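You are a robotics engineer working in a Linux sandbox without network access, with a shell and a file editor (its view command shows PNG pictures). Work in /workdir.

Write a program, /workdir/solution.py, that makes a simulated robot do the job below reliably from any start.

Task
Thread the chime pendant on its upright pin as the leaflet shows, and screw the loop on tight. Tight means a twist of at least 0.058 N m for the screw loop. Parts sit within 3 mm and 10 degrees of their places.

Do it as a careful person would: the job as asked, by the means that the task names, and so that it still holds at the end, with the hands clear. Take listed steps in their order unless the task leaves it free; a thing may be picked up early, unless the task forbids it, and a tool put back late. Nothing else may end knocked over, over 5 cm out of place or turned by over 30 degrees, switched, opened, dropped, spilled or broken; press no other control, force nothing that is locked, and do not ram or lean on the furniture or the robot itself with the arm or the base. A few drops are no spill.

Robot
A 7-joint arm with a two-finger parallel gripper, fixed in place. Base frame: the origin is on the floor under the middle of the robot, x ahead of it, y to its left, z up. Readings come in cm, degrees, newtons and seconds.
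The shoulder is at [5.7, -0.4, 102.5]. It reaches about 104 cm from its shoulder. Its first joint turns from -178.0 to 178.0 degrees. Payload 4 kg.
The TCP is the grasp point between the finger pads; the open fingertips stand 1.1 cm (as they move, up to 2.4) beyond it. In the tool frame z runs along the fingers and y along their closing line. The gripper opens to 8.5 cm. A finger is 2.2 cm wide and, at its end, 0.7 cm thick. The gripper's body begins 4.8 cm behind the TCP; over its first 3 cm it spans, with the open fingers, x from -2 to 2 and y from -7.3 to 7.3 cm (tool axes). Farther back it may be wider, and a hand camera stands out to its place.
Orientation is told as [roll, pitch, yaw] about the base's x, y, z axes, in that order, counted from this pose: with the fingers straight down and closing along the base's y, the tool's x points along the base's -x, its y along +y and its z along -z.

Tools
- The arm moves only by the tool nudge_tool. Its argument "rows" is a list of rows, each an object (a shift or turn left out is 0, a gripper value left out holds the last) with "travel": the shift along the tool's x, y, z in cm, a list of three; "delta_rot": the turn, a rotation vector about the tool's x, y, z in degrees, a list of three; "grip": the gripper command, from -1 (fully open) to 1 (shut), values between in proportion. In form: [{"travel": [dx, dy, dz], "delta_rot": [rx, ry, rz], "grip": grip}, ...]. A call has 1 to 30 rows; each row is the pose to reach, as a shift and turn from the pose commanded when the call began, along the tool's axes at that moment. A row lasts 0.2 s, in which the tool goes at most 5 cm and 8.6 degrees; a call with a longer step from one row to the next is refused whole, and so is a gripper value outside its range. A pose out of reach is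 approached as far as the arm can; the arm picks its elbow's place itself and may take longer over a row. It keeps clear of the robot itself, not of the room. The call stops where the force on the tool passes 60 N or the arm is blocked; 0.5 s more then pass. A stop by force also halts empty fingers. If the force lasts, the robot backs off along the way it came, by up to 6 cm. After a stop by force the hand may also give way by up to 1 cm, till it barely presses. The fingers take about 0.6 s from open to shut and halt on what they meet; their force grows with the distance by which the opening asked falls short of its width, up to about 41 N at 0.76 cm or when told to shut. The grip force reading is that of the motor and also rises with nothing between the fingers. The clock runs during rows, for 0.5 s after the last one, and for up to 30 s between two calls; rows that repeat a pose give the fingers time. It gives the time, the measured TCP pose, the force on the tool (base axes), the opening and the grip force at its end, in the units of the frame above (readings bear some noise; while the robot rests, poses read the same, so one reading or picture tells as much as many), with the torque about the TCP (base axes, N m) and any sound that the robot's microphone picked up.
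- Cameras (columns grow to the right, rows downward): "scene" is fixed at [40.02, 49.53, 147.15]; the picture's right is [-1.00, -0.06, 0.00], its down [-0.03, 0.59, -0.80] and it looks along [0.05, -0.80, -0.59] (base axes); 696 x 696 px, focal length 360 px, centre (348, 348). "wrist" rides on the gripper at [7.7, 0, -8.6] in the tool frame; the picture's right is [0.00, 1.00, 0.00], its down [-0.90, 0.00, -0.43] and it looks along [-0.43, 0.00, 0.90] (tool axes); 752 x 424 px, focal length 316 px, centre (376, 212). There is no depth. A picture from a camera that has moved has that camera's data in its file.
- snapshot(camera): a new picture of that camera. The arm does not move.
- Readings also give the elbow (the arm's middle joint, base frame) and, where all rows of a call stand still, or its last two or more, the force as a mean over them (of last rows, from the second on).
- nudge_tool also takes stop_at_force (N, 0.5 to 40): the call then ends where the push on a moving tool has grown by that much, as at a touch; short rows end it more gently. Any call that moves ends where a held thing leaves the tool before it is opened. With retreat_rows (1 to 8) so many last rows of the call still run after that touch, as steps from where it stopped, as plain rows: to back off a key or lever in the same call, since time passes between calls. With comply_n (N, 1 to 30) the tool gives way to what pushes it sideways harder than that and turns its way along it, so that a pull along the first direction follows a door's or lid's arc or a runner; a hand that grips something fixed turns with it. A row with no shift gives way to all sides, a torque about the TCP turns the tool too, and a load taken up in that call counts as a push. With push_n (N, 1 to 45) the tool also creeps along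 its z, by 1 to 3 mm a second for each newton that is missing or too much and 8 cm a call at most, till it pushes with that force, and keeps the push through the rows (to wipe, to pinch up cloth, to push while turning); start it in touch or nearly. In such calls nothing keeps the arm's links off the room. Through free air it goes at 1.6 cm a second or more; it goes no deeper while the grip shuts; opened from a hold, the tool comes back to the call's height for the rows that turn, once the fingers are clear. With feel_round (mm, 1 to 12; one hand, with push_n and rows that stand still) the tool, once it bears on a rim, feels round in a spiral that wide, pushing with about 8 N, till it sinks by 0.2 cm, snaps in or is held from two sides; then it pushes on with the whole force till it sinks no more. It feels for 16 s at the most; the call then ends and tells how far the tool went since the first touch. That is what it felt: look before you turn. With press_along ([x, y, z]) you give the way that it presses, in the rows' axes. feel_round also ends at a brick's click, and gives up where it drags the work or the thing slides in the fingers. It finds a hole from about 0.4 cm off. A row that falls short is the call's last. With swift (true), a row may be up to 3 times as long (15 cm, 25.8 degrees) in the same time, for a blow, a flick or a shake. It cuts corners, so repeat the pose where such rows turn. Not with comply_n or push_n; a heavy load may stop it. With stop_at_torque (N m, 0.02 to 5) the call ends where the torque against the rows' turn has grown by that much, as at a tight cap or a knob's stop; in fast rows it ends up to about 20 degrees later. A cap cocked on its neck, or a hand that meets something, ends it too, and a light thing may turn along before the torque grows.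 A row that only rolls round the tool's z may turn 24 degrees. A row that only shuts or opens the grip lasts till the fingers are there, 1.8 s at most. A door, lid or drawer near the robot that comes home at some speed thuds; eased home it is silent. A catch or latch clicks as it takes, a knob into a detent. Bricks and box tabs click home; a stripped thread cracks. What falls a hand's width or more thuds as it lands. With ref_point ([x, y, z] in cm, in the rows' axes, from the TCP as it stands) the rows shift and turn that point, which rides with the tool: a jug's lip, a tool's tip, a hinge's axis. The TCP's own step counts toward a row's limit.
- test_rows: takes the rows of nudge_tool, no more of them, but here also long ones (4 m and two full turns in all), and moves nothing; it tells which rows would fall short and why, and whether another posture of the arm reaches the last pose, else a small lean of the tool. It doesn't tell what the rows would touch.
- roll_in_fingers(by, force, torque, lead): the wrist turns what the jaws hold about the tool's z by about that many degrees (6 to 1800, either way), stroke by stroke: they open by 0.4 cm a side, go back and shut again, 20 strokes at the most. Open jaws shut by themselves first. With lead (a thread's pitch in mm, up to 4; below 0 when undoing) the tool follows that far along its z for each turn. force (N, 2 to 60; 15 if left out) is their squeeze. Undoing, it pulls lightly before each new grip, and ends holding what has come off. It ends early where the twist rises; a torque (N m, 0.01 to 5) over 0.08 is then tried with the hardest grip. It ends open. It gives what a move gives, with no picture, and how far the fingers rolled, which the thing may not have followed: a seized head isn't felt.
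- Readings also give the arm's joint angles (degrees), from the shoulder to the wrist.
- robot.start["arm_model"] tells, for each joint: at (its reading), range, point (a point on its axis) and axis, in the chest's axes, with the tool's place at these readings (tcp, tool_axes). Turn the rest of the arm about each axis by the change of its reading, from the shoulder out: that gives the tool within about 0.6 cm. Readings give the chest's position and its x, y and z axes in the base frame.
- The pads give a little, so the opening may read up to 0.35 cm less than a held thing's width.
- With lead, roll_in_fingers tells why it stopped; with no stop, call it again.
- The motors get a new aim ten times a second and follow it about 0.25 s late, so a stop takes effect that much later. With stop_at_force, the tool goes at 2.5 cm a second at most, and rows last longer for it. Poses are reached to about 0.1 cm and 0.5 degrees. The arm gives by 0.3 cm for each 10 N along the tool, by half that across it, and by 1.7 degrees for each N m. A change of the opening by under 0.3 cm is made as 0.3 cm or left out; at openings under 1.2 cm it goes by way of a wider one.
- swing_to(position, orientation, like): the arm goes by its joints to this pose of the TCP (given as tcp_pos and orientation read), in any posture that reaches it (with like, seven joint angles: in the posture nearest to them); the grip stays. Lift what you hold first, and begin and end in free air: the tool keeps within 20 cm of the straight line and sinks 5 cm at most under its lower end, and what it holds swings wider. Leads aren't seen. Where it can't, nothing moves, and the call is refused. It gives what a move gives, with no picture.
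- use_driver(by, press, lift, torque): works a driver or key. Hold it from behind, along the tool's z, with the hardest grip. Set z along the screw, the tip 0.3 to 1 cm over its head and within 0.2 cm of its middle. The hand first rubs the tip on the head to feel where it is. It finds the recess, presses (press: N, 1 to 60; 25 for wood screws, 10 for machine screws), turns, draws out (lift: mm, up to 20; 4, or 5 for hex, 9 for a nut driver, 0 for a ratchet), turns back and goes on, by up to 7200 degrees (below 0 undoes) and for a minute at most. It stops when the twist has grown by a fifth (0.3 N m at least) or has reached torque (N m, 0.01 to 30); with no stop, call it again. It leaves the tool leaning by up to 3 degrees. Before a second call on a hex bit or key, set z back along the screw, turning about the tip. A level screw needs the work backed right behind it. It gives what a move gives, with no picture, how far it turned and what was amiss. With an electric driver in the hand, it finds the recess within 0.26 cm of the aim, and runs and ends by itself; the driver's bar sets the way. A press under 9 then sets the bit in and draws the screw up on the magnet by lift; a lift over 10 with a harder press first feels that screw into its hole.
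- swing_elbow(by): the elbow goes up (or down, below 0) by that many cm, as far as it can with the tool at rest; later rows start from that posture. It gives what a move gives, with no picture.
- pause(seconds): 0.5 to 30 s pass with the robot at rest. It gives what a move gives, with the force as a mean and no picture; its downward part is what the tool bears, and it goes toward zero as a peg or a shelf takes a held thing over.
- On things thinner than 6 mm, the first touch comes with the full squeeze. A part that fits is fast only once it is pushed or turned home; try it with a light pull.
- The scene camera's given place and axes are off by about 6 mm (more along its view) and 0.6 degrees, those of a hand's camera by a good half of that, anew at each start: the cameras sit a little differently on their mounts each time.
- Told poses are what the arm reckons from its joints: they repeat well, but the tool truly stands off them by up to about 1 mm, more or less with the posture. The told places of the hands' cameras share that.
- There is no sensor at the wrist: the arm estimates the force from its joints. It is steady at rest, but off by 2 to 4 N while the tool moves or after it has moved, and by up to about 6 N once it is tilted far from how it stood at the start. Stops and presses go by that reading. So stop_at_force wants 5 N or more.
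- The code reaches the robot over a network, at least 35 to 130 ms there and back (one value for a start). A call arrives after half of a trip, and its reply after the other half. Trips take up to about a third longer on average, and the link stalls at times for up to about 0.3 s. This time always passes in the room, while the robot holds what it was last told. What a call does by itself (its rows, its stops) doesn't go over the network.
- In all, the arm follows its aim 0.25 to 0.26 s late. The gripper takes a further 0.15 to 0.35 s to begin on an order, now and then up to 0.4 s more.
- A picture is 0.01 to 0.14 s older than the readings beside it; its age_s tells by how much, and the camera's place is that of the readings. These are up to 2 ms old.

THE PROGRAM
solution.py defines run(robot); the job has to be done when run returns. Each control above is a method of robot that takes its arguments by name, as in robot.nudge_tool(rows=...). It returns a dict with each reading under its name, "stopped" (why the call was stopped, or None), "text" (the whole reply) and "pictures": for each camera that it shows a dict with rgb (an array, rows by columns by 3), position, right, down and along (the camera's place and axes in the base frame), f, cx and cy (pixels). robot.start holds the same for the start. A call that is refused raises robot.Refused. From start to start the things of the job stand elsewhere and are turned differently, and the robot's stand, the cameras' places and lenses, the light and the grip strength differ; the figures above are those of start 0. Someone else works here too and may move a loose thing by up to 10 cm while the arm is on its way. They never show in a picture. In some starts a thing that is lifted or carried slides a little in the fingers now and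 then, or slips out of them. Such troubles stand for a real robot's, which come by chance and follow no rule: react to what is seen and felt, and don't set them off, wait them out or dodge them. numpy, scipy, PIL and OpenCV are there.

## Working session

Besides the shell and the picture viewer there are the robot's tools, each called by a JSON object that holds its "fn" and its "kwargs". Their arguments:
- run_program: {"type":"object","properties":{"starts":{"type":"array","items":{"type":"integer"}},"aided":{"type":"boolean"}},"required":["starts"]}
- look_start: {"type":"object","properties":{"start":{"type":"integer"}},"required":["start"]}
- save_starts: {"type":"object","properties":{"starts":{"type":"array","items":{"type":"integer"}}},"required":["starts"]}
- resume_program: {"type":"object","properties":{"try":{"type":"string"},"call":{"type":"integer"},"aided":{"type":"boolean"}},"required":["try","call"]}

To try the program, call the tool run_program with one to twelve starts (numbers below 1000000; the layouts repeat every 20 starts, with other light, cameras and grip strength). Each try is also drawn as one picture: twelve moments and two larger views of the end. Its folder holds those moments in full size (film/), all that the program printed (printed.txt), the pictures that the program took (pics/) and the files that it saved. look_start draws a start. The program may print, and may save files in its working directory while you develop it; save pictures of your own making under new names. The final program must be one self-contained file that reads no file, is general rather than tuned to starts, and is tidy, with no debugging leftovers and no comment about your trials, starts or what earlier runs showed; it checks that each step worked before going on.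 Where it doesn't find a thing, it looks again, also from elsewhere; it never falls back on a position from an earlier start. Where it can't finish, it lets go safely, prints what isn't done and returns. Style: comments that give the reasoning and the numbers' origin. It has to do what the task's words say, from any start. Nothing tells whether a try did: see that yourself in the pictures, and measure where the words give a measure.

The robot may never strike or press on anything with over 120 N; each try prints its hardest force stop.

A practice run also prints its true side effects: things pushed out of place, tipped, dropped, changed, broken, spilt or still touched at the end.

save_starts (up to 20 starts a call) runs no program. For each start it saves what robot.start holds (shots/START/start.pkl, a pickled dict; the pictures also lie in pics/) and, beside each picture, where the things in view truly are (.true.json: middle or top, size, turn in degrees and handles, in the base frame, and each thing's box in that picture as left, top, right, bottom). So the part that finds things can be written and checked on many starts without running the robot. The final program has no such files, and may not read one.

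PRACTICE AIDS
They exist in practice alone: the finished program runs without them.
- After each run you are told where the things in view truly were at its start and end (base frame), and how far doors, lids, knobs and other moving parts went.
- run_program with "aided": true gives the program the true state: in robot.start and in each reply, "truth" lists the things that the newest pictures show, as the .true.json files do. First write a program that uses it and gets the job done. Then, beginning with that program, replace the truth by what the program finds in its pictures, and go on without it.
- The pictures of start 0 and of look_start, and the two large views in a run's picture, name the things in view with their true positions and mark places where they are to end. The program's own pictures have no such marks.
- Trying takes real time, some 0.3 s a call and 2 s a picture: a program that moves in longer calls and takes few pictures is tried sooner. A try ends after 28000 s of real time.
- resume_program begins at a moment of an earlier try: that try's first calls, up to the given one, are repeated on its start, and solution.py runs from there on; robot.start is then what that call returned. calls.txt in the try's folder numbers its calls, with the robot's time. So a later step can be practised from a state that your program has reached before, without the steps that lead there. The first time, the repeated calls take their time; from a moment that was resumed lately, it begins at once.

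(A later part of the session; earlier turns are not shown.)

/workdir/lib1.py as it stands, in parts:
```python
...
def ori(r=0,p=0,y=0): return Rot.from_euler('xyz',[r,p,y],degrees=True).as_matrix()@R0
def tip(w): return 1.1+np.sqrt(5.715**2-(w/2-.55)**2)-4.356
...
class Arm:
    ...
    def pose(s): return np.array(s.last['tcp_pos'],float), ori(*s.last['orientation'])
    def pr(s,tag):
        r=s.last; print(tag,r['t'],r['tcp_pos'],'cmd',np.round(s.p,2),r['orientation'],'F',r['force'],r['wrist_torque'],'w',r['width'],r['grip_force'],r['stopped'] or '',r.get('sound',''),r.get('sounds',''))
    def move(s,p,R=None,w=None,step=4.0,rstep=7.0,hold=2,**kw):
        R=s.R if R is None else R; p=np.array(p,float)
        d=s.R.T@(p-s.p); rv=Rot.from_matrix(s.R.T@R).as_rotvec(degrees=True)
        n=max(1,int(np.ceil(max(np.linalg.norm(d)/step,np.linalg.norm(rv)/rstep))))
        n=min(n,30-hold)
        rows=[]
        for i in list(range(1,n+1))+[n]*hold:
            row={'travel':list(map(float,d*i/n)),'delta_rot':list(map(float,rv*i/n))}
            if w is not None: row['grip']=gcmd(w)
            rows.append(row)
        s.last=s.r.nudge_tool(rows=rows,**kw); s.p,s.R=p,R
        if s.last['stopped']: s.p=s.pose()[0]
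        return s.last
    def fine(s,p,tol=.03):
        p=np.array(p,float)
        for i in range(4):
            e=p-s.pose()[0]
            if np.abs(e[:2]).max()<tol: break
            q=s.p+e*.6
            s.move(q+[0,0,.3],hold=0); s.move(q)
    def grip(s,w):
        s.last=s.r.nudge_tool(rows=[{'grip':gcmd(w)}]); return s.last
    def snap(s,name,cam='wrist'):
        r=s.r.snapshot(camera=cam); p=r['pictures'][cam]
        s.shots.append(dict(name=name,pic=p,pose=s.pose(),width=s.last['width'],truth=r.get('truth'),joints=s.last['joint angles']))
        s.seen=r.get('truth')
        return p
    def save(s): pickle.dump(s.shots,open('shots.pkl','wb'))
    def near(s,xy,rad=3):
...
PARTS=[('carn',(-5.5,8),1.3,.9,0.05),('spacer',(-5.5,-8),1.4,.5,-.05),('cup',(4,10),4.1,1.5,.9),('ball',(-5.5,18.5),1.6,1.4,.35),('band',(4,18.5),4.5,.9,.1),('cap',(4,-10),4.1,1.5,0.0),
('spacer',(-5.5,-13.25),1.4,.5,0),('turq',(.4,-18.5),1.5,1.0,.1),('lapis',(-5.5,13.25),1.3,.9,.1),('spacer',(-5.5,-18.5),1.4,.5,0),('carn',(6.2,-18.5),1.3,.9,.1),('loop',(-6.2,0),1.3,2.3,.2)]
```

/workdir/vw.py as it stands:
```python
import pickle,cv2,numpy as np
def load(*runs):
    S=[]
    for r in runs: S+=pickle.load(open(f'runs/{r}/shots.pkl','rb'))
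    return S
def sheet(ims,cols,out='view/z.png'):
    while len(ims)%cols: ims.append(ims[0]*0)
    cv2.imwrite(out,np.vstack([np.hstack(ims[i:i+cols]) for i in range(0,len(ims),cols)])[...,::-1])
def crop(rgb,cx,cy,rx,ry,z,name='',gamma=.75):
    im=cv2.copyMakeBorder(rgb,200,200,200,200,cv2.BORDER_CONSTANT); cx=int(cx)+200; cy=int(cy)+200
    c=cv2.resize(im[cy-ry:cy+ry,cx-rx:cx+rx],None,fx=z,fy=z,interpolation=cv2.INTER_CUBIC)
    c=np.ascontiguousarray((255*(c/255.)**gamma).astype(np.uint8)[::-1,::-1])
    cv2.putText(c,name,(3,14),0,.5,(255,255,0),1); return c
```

View /workdir/view/z1.png

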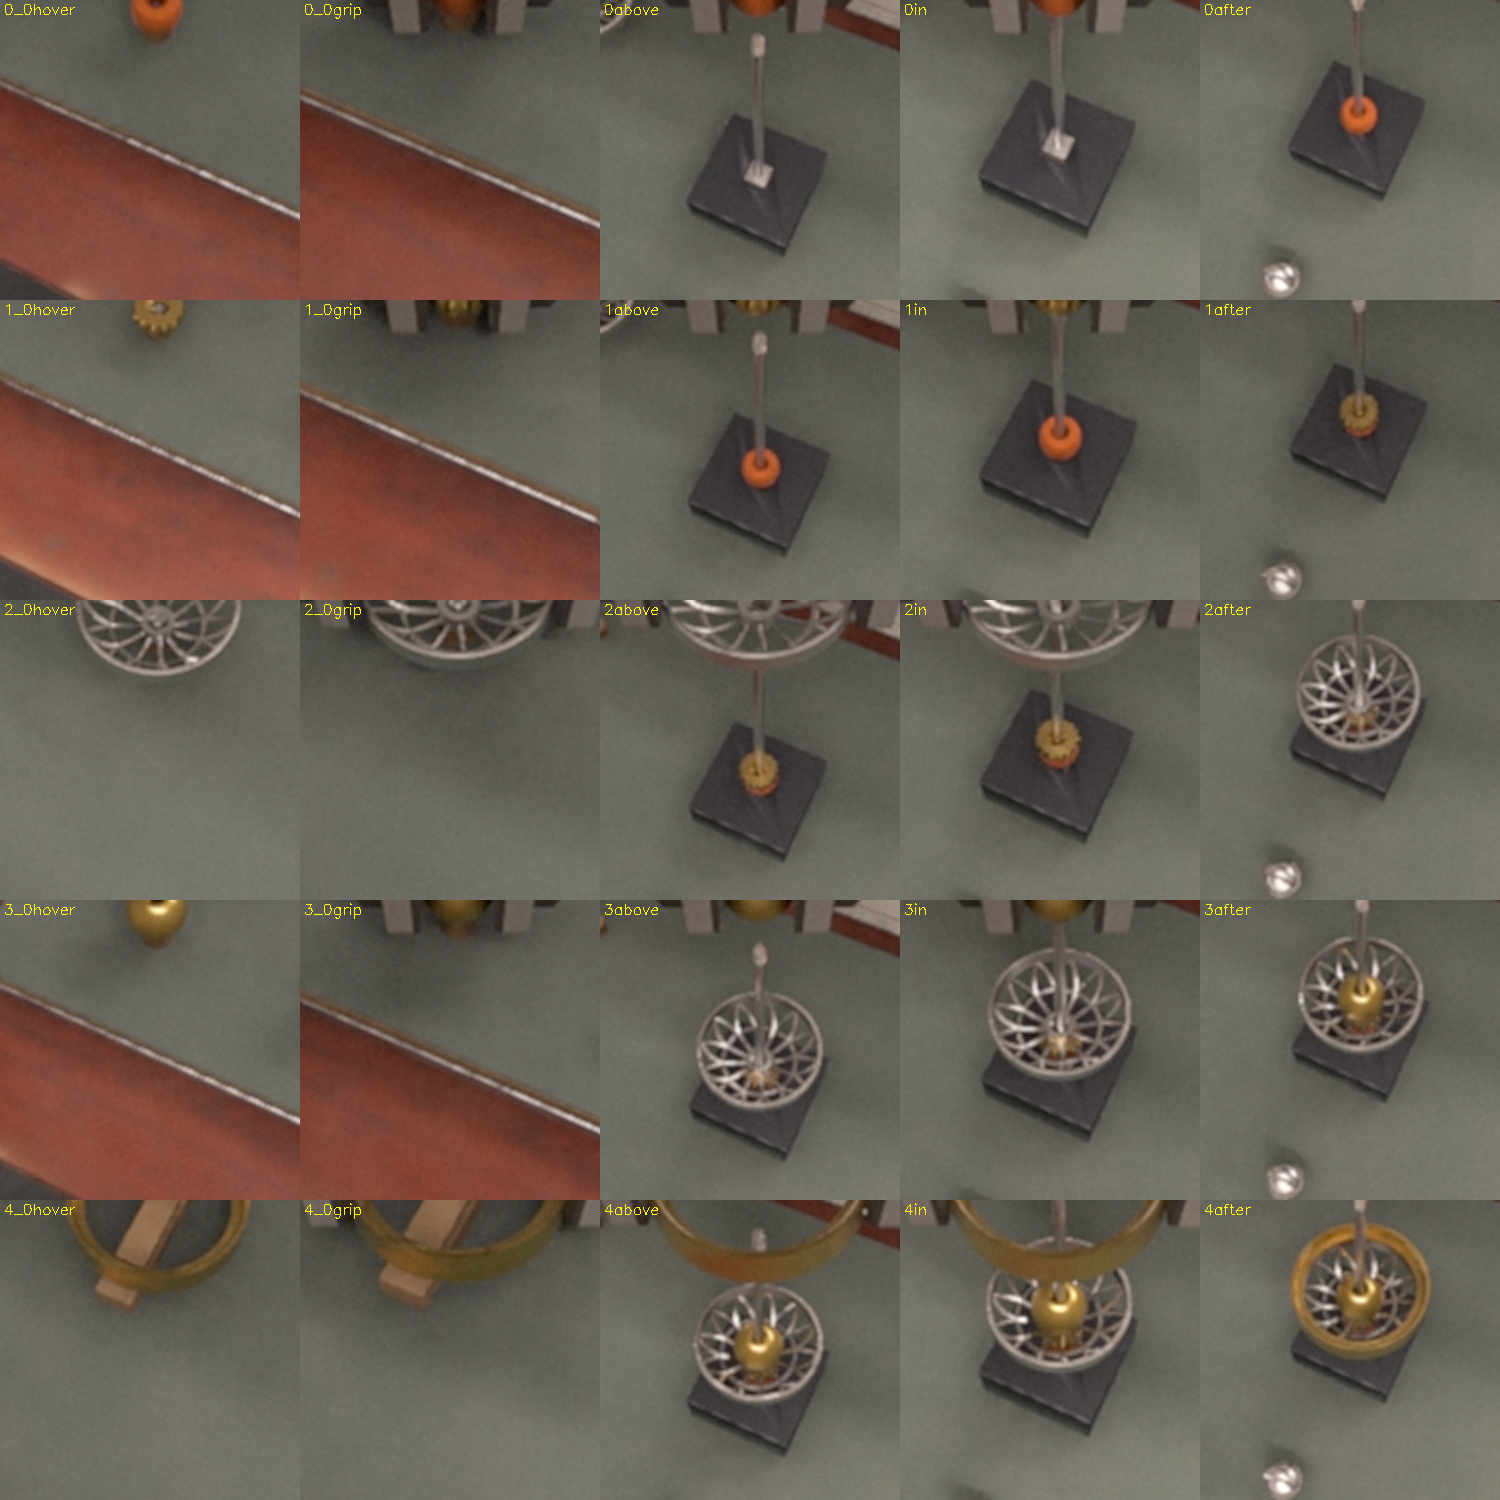

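View /workdir/view/z.png

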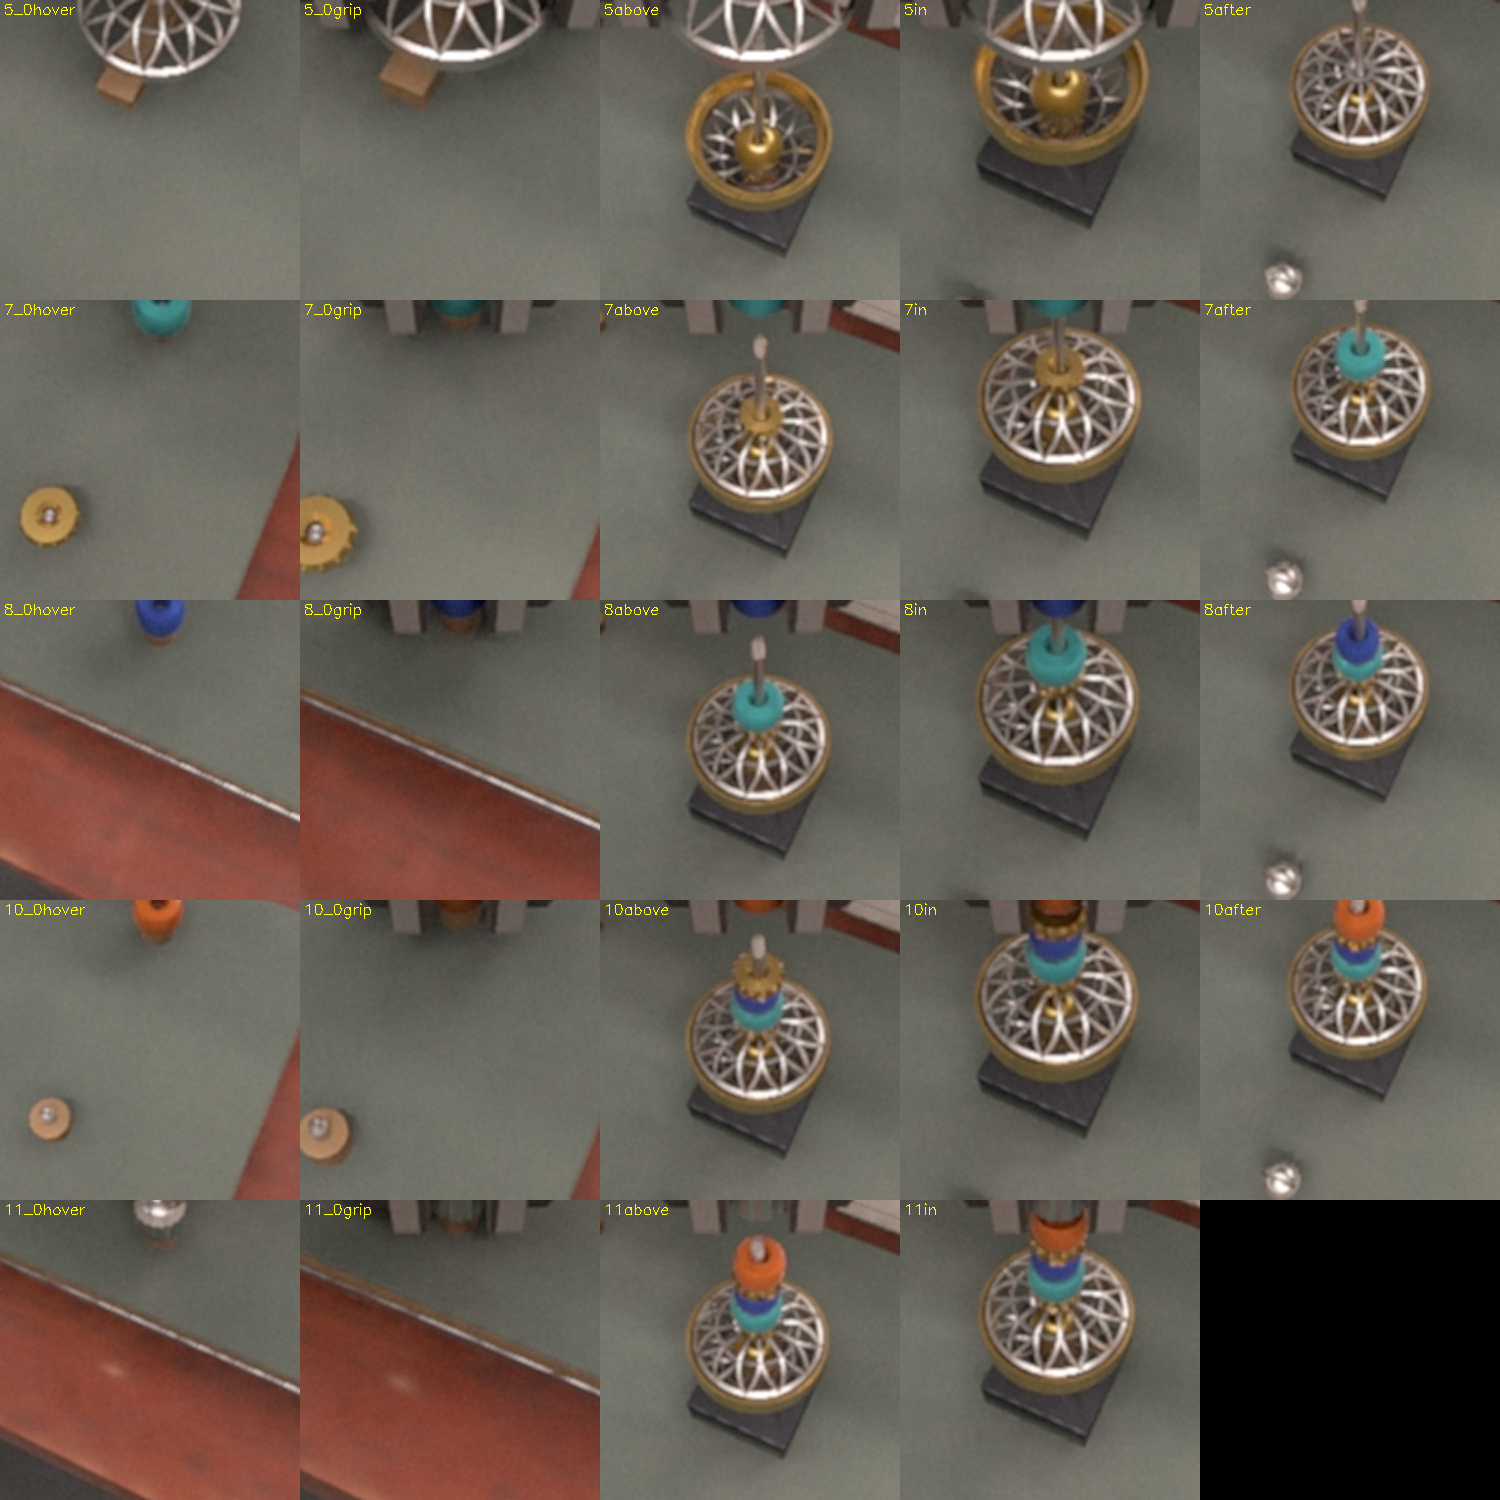

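```bash
cd /workdir && cat > v1.py <<'E'
from vw import *
import sys
S=load(sys.argv[1])
d={s['name']:s for s in S}
ims=[]
for k in map(int,sys.argv[2:]):
    for n in (f'{k}_0hover',f'{k}_0grip',f'{k}above',f'{k}in'):
        r=70 if k in (2,4,5) else 35
        if n in d: ims.append(crop(d[n]['pic']['rgb'],374,(280 if r==35 else 295) if 'hover' not in n else 245,r,r,210/2/r*1.0*1.2,n))
sheet(ims,8)
E
python v1.py 013_start8 0 1 2 3 4 5 7 8 10 11; python -c "
import cv2; print(cv2.imread('/workdir/view/z.png').shape)"
```

```text
(1260, 2016, 3)
```

View /workdir/view/z.png

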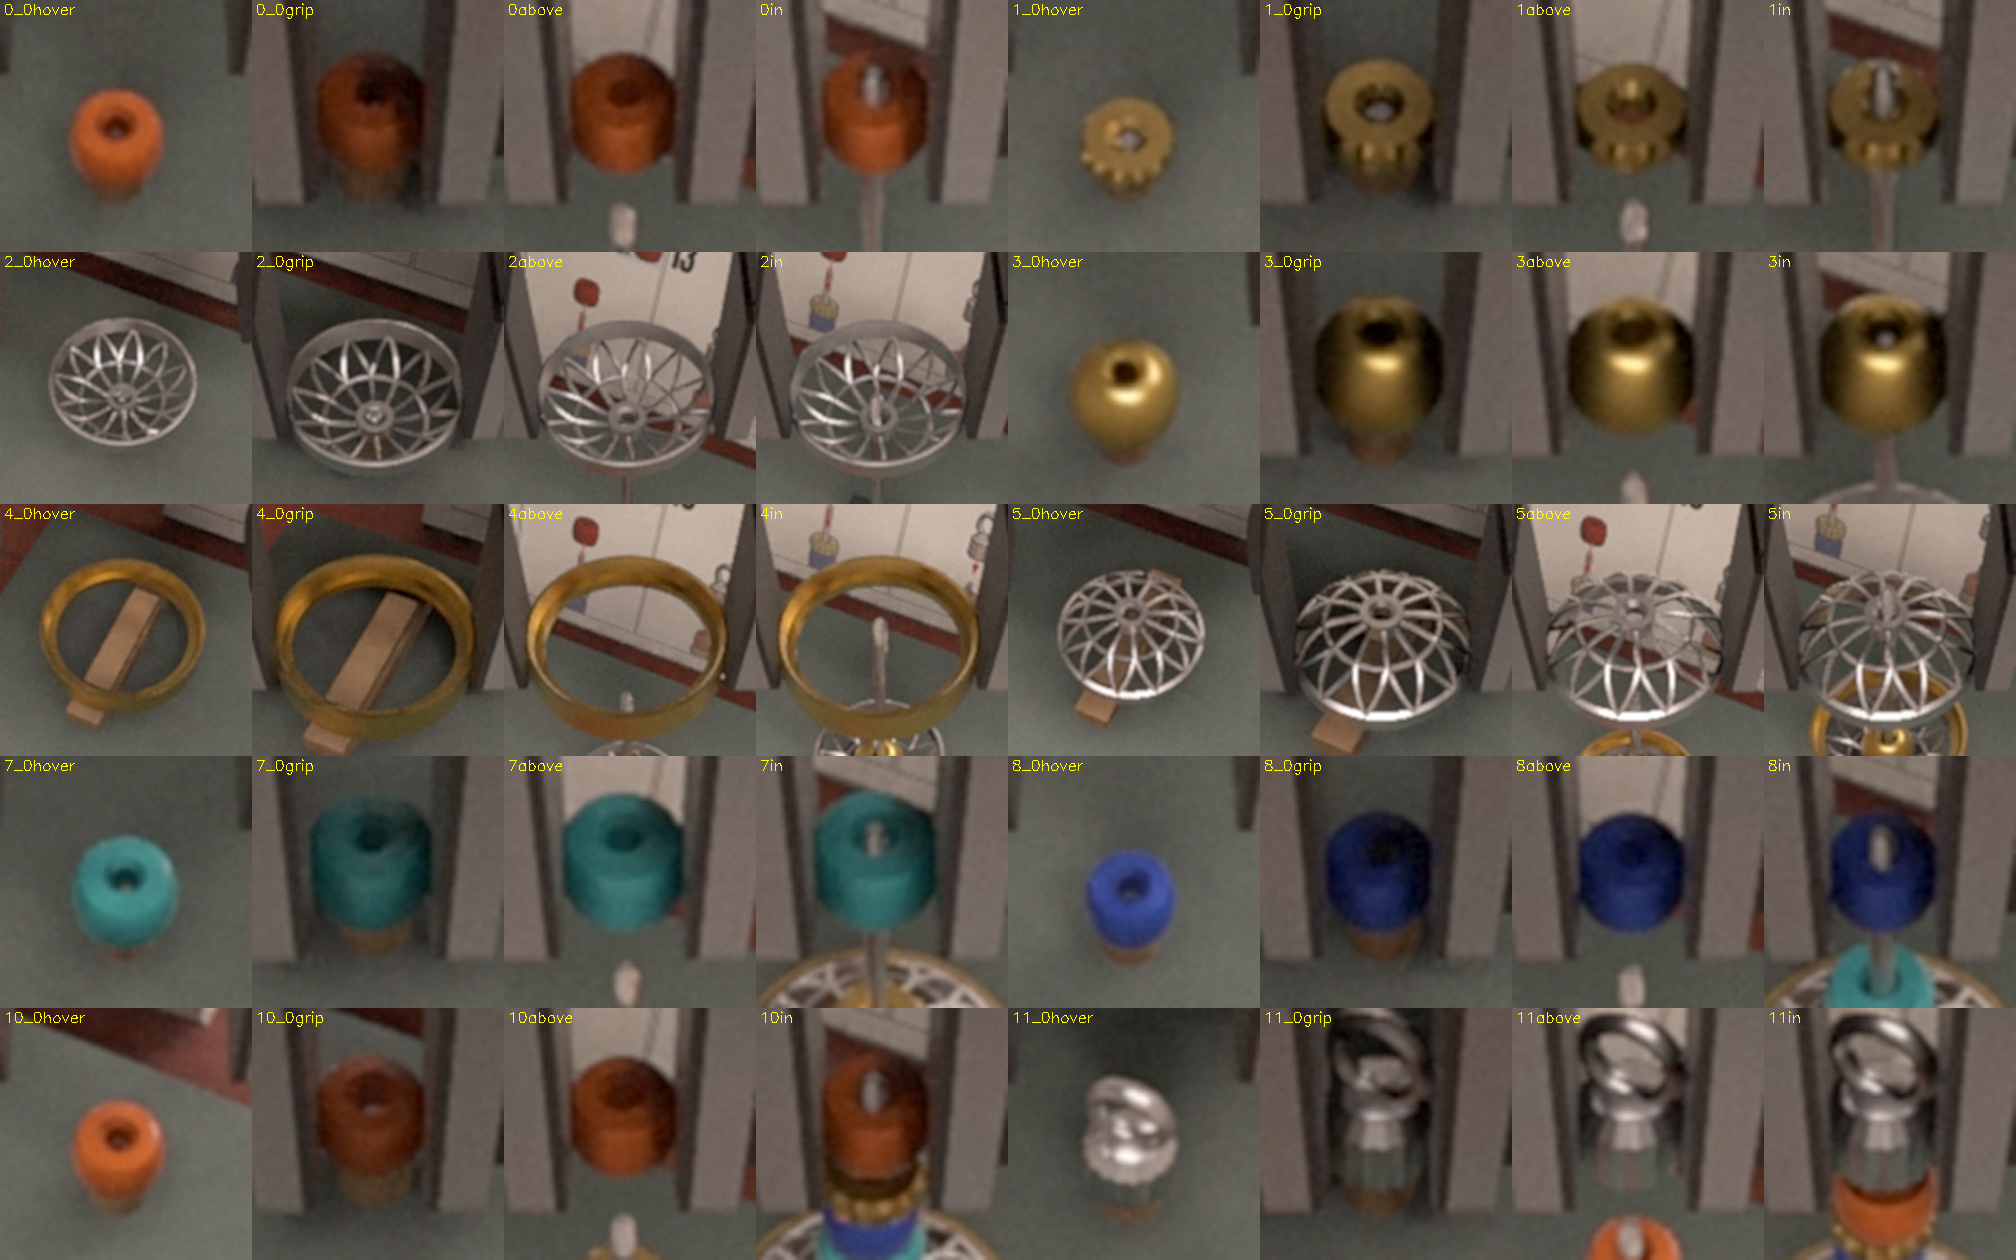

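```bash
cd /workdir && cat runs/013_start8/printed.txt | cut -c1-400; echo; cat runs/013_start4/printed.txt | cut -c1-300; python - <<'E'
from vw import *
S=load('013_start8')
for t in S[1]['truth']: print(t)
import pickle
s=pickle.load(open('shots/0/start.pkl','rb')); print(s.keys()); print(s['arm_model']); print(s['text'][:1500])
E
```

```text
swing 16.4 [41.99, 0.02, 120.0] cmd [4.199e+01 2.000e-02 1.200e+02] [0.0, -0.1, 25.1] F [1.7, 0.6, -0.1] [-0.15, 0.19, -0.14] w 8.53 0.1   
[2.6, 7.0, 3.4, 70.6, -0.5, 102.2, -154.2]
{'name': 'bead board', 'centre': [50.5, -5.0, 91.4], 'size': [46.0, 17.0, 2.9], 'yaw': -90.0, 'tilt': 0, 'foot_top_z': [90.0, 92.9]}
bead board [0. 0.] -90.0
pendant leaflet [19.   0.8] -90.0
carn 14.6  [0.0, 0.0, 0.0]t1 [0.0, -0.0, 0.0]t1 [0.1, -0.0, 0.0]t1
    [(93.2, 0)]
spacer 16.9  [0.1, 0.0, 0.0]t1 [0.0, 0.1, -0.0]t1 [0.0, 0.0, -0.0]t1
    [(94.1, 0)]
cup 17.3  [0.1, 0.1, -0.0]t179 [0.1, 0.0, -0.0]t179 [0.1, 0.0, -0.0]t179
    [(94.6, 180)]
ball 17.0  [0.1, 0.0, 0.0]t0 [0.0, -0.0, -0.0]t0 [0.0, -0.0, -0.0]t0
    [(95.0, 0)]
band 17.9  [0.0, 0.1, 0.0]t1 [0.0, 0.0, -0.0]t1 [0.0, 0.0, -0.0]t1
    [(95.7, 0)]
cap 17.2  [0.1, 0.1, 0.0]t1 [0.1, 0.0, 0.0]t1 [0.0, 0.0, -9.3]t180
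    [(94.6, 180), (96.3, 0)]
spacer 17.6  [0.1, 0.1, 0.1]t2 [0.1, 0.1, 0.0]t2 [0.1, 0.0, 0.1]t2
    [(94.1, 0), (97.8, 0)]
turq 17.9  [0.1, 0.1, 0.1]t0 [0.1, 0.1, 0.0]t0 [0.1, 0.0, 0.0]t0
    [(98.3, 0)]
lapis 20.1  [-0.1, 0.0, 0.0]t0 [0.0, -0.0, 0.1]t0 [0.1, 0.1, 0.1]t0
    [(99.3, 0)]
spacer 17.7  [0.1, 0.1, -0.0]t1 [0.1, 0.1, -0.0]t1 [0.1, 0.0, -0.1]t1
    [(94.1, 0), (97.8, 0), (100.2, 0)]
carn 13.8  [0.0, 0.0, 0.0]t0 [0.1, 0.1, 0.0]t0 [0.1, 0.1, 0.0]t0
    [(100.7, 0)]
loop 20.2  [0.1, 0.0, -0.0]t1 [0.0, 0.1, 0.1]t1 [0.1, 0.0, -0.0]t1

swing 1.9 [42.02, 0.03, 119.96] cmd [4.2020e+01 3.0000e-02 1.1996e+02] [-0.1, -0.1, 25.0] F [-0.2, 0.2, 1.4] [-0.14, 0.04, -0.07] w 8.53 0.1   
[4.9, 7.0, 6.1, 70.7, -0.7, 102.2, -154.0]
{'name': 'bead board', 'centre': [50.5, 5.0, 91.4], 'size': [46.0, 17.0, 2.9], 'yaw': -90.0, 'tilt': 0, 'foot_top_z': [90.0, 92.9]}
bead board [0. 0.] -90.0
pendant leaflet [19.   0.8] -90.0
carn 15.0  [0.4, 0.2, -0.2]t1 [0.4, 0.2, -0.2]t1 [0.4, 0.2, -0.2]t1
stop 46.9 [50.55, 5.0, 104.92] cmd [ 50.55   5.   104.92] [-0.1, -0.6, 28.3] F [-1.6, 0.6, 1.0] [-0.12, -0.22, -0.15] w 1.27 18.6 stopped in row 5: the force on the tool changed by as much as was asked; the commanded pose now lies on the row's line, as far along as the tool got  
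    T carnelian [50.9, 5.2] y-92.0 t15 [102.1, 103.4] | pendant p [50.5, 5.0] y-90.0 t0 [91.2, 102.3]
{'name': 'carnelian bead', 'centre': [45.0, 3.0, 92.3], 'size': [1.3, 1.3, 0.9], 'yaw': -90.0, 'tilt': 0, 'foot_top_z': [91.9, 92.8]}
{'name': 'fluted spacer', 'centre': [45.0, -13.0, 92.1], 'size': [1.4, 1.4, 0.5], 'yaw': -90.0, 'tilt': 0, 'foot_top_z': [91.9, 92.4]}
{'name': 'pierced dome', 'centre': [54.5, 5.0, 92.6], 'size': [4.1, 4.1, 1.5], 'yaw': -90.0, 'tilt': 180, 'foot_top_z': [91.9, 93.4]}
{'name': 'chime ball', 'centre': [45.0, 13.5, 92.6], 'size': [1.6, 1.6, 1.4], 'yaw': -90.0, 'tilt': 0, 'foot_top_z': [91.9, 93.3]}
{'name': 'gilt band', 'centre': [54.5, 13.5, 92.3], 'size': [4.5, 4.5, 0.9], 'yaw': -90.0, 'tilt': 0, 'foot_top_z': [91.9, 92.8]}
{'name': 'pierced dome', 'centre': [54.5, -15.0, 92.6], 'size': [4.1, 4.1, 1.5], 'yaw': -90.0, 'tilt': 0, 'foot_top_z': [91.9, 93.4]}
{'name': 'fluted spacer', 'centre': [45.0, -18.2, 92.1], 'size': [1.4, 1.4, 0.5], 'yaw': -90.0, 'tilt': 0, 'foot_top_z': [91.9, 92.4]}
{'name': 'turquoise bead', 'centre': [50.9, -23.5, 92.4], 'size': [1.5, 1.5, 1.0], 'yaw': -90.0, 'tilt': 0, 'foot_top_z': [91.9, 92.9]}
{'name': 'lapis bead', 'centre': [45.0, 8.2, 92.3], 'size': [1.3, 1.3, 0.9], 'yaw': -90.0, 'tilt': 0, 'foot_top_z': [91.9, 92.8]}
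{'name': 'fluted spacer', 'centre': [45.0, -23.5, 92.1], 'size': [1.4, 1.4, 0.5], 'yaw': -90.0, 'tilt': 0, 'foot_top_z': [91.9, 92.4]}
{'name': 'carnelian bead', 'centre': [56.7, -23.5, 92.3], 'size': [1.3, 1.3, 0.9], 'yaw': -90.0, 'tilt': 0, 'foot_top_z': [91.9, 92.8]}
{'name': 'screw loop', 'centre': [44.3, -5.0, 93.0], 'size': [1.3, 1.3, 2.3], 'yaw': -90.0, 'tilt': 0, 'foot_top_z': [91.9, 94.2]}
{'name': 'pendant pin', 'centre': [50.5, -5.0, 96.8], 'size': [1.0, 1.0, 11.1], 'yaw': -90.0, 'tilt': 0, 'foot_top_z': [91.2, 102.3]}
{'name': 'bead board', 'centre': [50.5, -5.0, 91.4], 'size': [46.0, 17.0, 2.9], 'yaw': -90.0, 'tilt': 0, 'foot_top_z': [90.0, 92.9]}
{'name': 'pendant leaflet', 'centre': [69.5, -4.2, 102.0], 'size': [38.0, 17.8, 23.9], 'yaw': -90.0, 'tilt': 0, 'foot_top_z': [90.0, 113.9]}
{'name': 'binding wire spool', 'centre': [71.0, -27.5, 92.5], 'size': [3.3, 3.3, 5.0], 'yaw': -90.0, 'tilt': 0, 'foot_top_z': [90.0, 95.0]}
dict_keys(['stopped', 'text', 't', 'tcp_pos', 'orientation', 'force', 'wrist_torque', 'width', 'grip_force', 'joint angles', 'elbow', 'chest position', 'chest axes', 'pictures', 'arm_model'])
{'at': [-36.83, 4.28, 23.17, 72.89, -1.71, 103.01, -119.94], 'range': [[-175.0, 175.0], [-126.0, 126.0], [-175.0, 175.0], [2.0, 145.0], [-175.0, 175.0], [-117.0, 117.0], [-175.0, 175.0]], 'point': [[6.0, 0.0, -12.84], [5.68, -0.43, 0.0], [6.55, -1.88, 20.98], [8.36, -2.5, 41.94], [19.2, -19.68, 46.67], [24.44, -28.56, 49.09], [24.48, -28.6, 32.34]], 'axis': [[0.0, 0.0, 1.0], [0.5995, 0.8004, 0.0], [-0.0597, 0.0447, -0.9972], [0.8651, 0.5007, -0.0294], [-0.4935, 0.8394, -0.2279], [0.8621, 0.5068, -0.0003], [-0.0012, 0.0026, 1.0]], 'slides': [False, False, False, False, False, False, False], 'tcp': [24.49, -28.63, 18.14], 'tool_axes': [[-1.0, -0.0089, -0.0011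], [-0.0089, 1.0, -0.0027], [0.0012, -0.0026, -1.0]]}
t: 0.0
tcp_pos: [24.51, -28.64, 120.62]
orientation: [-0.2, -0.1, 0.5]
force: [0.0, 0.0, 0.0]
wrist_torque: [0.0, 0.0, 0.0]
width: 8.52
grip_force: 0.1
joint angles: [-36.8, 4.3, 23.2, 72.9, -1.7, 103.0, -119.9]
elbow: [8.4, -2.49, 144.4]
chest position: [-0.01, 0.0, 102.46]
chest axes: [[1.0, -0.0002, 0.0], [0.0002, 1.0, 0.0], [0.0, 0.0, 1.0]]
```

```bash
cd /workdir && python - <<'E'
s=open('lib1.py').read()
old=s[s.index("        s.last=s.r.nudge_tool(rows=rows,**kw)"):s.index("    def fine")]
new='''        s.last=s.r.nudge_tool(rows=rows,**kw); s.p,s.R=p,R
        mp,mR=s.pose(); off=np.linalg.norm(mp-p)>.35 or Rot.from_matrix(R.T@mR).magnitude()>np.radians(1.3)
        if hold and off or s.last['stopped']:
            s.pr('RESYNC'); s.p,s.R=mp,mR
        return s.last
'''
open('lib1.py','w').write(s.replace(old,new))
E
cat lib1.py > solution.py; cat >> solution.py <<'E'
def run(robot):
    a=Arm(robot); TOP=102.3; YAW=25; W=ori(0,0,YAW); CAM=(W@[7.7,0,0])[:2]
    def things(): return a.last.get('truth') or []
    def see(name):
        a.snap(name); return a.seen
    def find(T,name,xy,rad=14,z=None):
        c=[t for t in T if t['name']==name and np.hypot(*(np.array(t['centre'][:2])-xy))<rad and (z is None or z[0]<t['centre'][2]<z[1])]
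        return min(c,key=lambda t:np.hypot(*(np.array(t['centre'][:2])-xy))) if c else None
    NAME=dict(carn='carnelian bead',spacer='fluted spacer',cup='pierced dome',cap='pierced dome',ball='chime ball',band='gilt band',turq='turquoise bead',lapis='lapis bead',loop='screw loop')
    rel=[95.7,95.7,94.7,95.9,96.0,96.7,97.9,98.4,99.4,100.3,100.8,102.05]
    try:
        a.last=robot.swing_to(position=[42,0,120],orientation=[0,0,YAW],like=[0,10,0,80,0,90,-155]); a.p,a.R=a.pose()
        a.move([50,0,118],W); T=see('look')
        b=[t for t in T if t['name']=='bead board'][0]; pin=np.array(b['centre'][:2]); print(pin)
        for j,(off,yaw,z) in enumerate([((0,0),25,109),((0,0),70,109),((0,0),115,109),((0,0),160,109),((0,0),205,109)]):
            a.move([*pin,z],ori(0,0,yaw),hold=3,rstep=8); T=see(f'cal{j}')
        a.move([*pin,109],ori(0,0,115),rstep=8); a.move([*pin,109],W,rstep=8)
        for k,(name,off,D,H,low) in enumerate(PARTS):
            home=xy=pin+off; z0=91.9
            a.move([*(pin-CAM),106.5],W,w=D+1.2,hold=3); see(f'{k}pintop')
            for attempt in range(4):
                tag=f'{k}_{attempt}'
                a.move([*(xy-CAM),106.5],W,w=D+1.2,hold=3); t=find(see(tag+'top'),NAME[name],xy,z=(80,94))
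                if t is None: print(name,'not seen'); break
                if np.hypot(*(np.array(t['centre'][:2])-xy))>.15 or abs(t['foot_top_z'][0]-z0)>.15 or 5<t['tilt']<175:
                    print(name,'MOVED',np.round(np.array(t['centre'][:2])-home,1),t['tilt'],t['yaw'],t['foot_top_z'])
                    xy=np.array(t['centre'][:2]); z0=t['foot_top_z'][0]; a.move([*(xy-CAM),106.5],hold=3); see(tag+'top2')
                    if 8<t['tilt']<172 or z0<90.5 or np.hypot(*(xy-pin))<5: t=None; break
                zt=z0+max(low,.1 if z0<91.5 else -1)+tip(D); hang=zt-z0
                a.move([*xy,106.5]); a.move([*xy,zt+3.5]); see(tag+'hover')
                a.move([*xy,zt],step=1.5); a.grip(D-.3); see(tag+'grip'); g=a.last['grip_force']
                lost=False; log=''
                for p,st in (([*xy,zt+1.2],.5),([*xy,TOP+hang+1.5],4),([*pin,TOP+hang+1.5],4)):
                    r=a.move(p,step=st)
                    t=find(things(),NAME[name],a.pose()[0][:2],3,z=(a.p[2]-4,200))
                    if t: log+=f" {np.round((np.array(t['centre'])-a.pose()[0]+[0,0,hang-H/2])*10).astype(int).tolist()}t{t['tilt']}".replace(', ',',')
                    if r['stopped'] or r['width']<D-.2: a.pr('LOST '+name); lost=True; see(tag+'lost'); robot.pause(seconds=2); a.move([*a.p[:2],106.5]); break
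                if not lost:
                    t=find(see(f'{k}_{attempt}above'),NAME[name],a.pose()[0][:2],3,z=(101,200))
                    e=np.array(t['centre'])-a.pose()[0]+[0,0,hang-H/2]
                    if np.abs(e).max()>.17 or 4<t['tilt']<176: print('SLID',name,(W.T@e).round(2),t['tilt'],t['yaw'],log,a.last['width'],a.last['grip_force'])
                    break
                print(name,g,log)
            if t is None or lost: print('skip',name); continue
            if np.abs(e).max()<.17: e*=0
            pt=find(a.seen,'pendant pin',pin); tp=pin+2*(np.array(pt['centre'][:2])-pin)*(pt['tilt']>0) if pt else pin
            a.fine([*(tp-e[:2]),a.p[2]]); hang-=e[2]
            a.move([*a.p[:2],TOP+hang+.2-(1 if name=='cap' else 0)],step=.5)
            if name=='loop': a.move([*a.p[:2],rel[k]+hang],step=.1,stop_at_force=6); see(f'{k}in'); return
            r=a.move([*a.p[:2],a.p[2]-1.4],step=.2,stop_at_force=6); see(f'{k}in')
            if r['stopped']: a.pr('stop'); a.near(pin); return
            r=a.move([*a.p[:2],rel[k]+hang],step=.5,stop_at_force=6)
            if r['stopped']: a.pr('stop2'); a.near(pin)
            a.grip(D+.6); a.move([*a.p[:2],106.5]); t=[t for t in see(f'{k}after') if t['name']==NAME[name] and np.hypot(*(np.array(t['centre'][:2])-pin))<2]; print(name,max([(x['foot_top_z'][0],x['tilt']) for x in t],default=None),end='; ')
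    finally: a.save()
E
```

```text
(no output)
```

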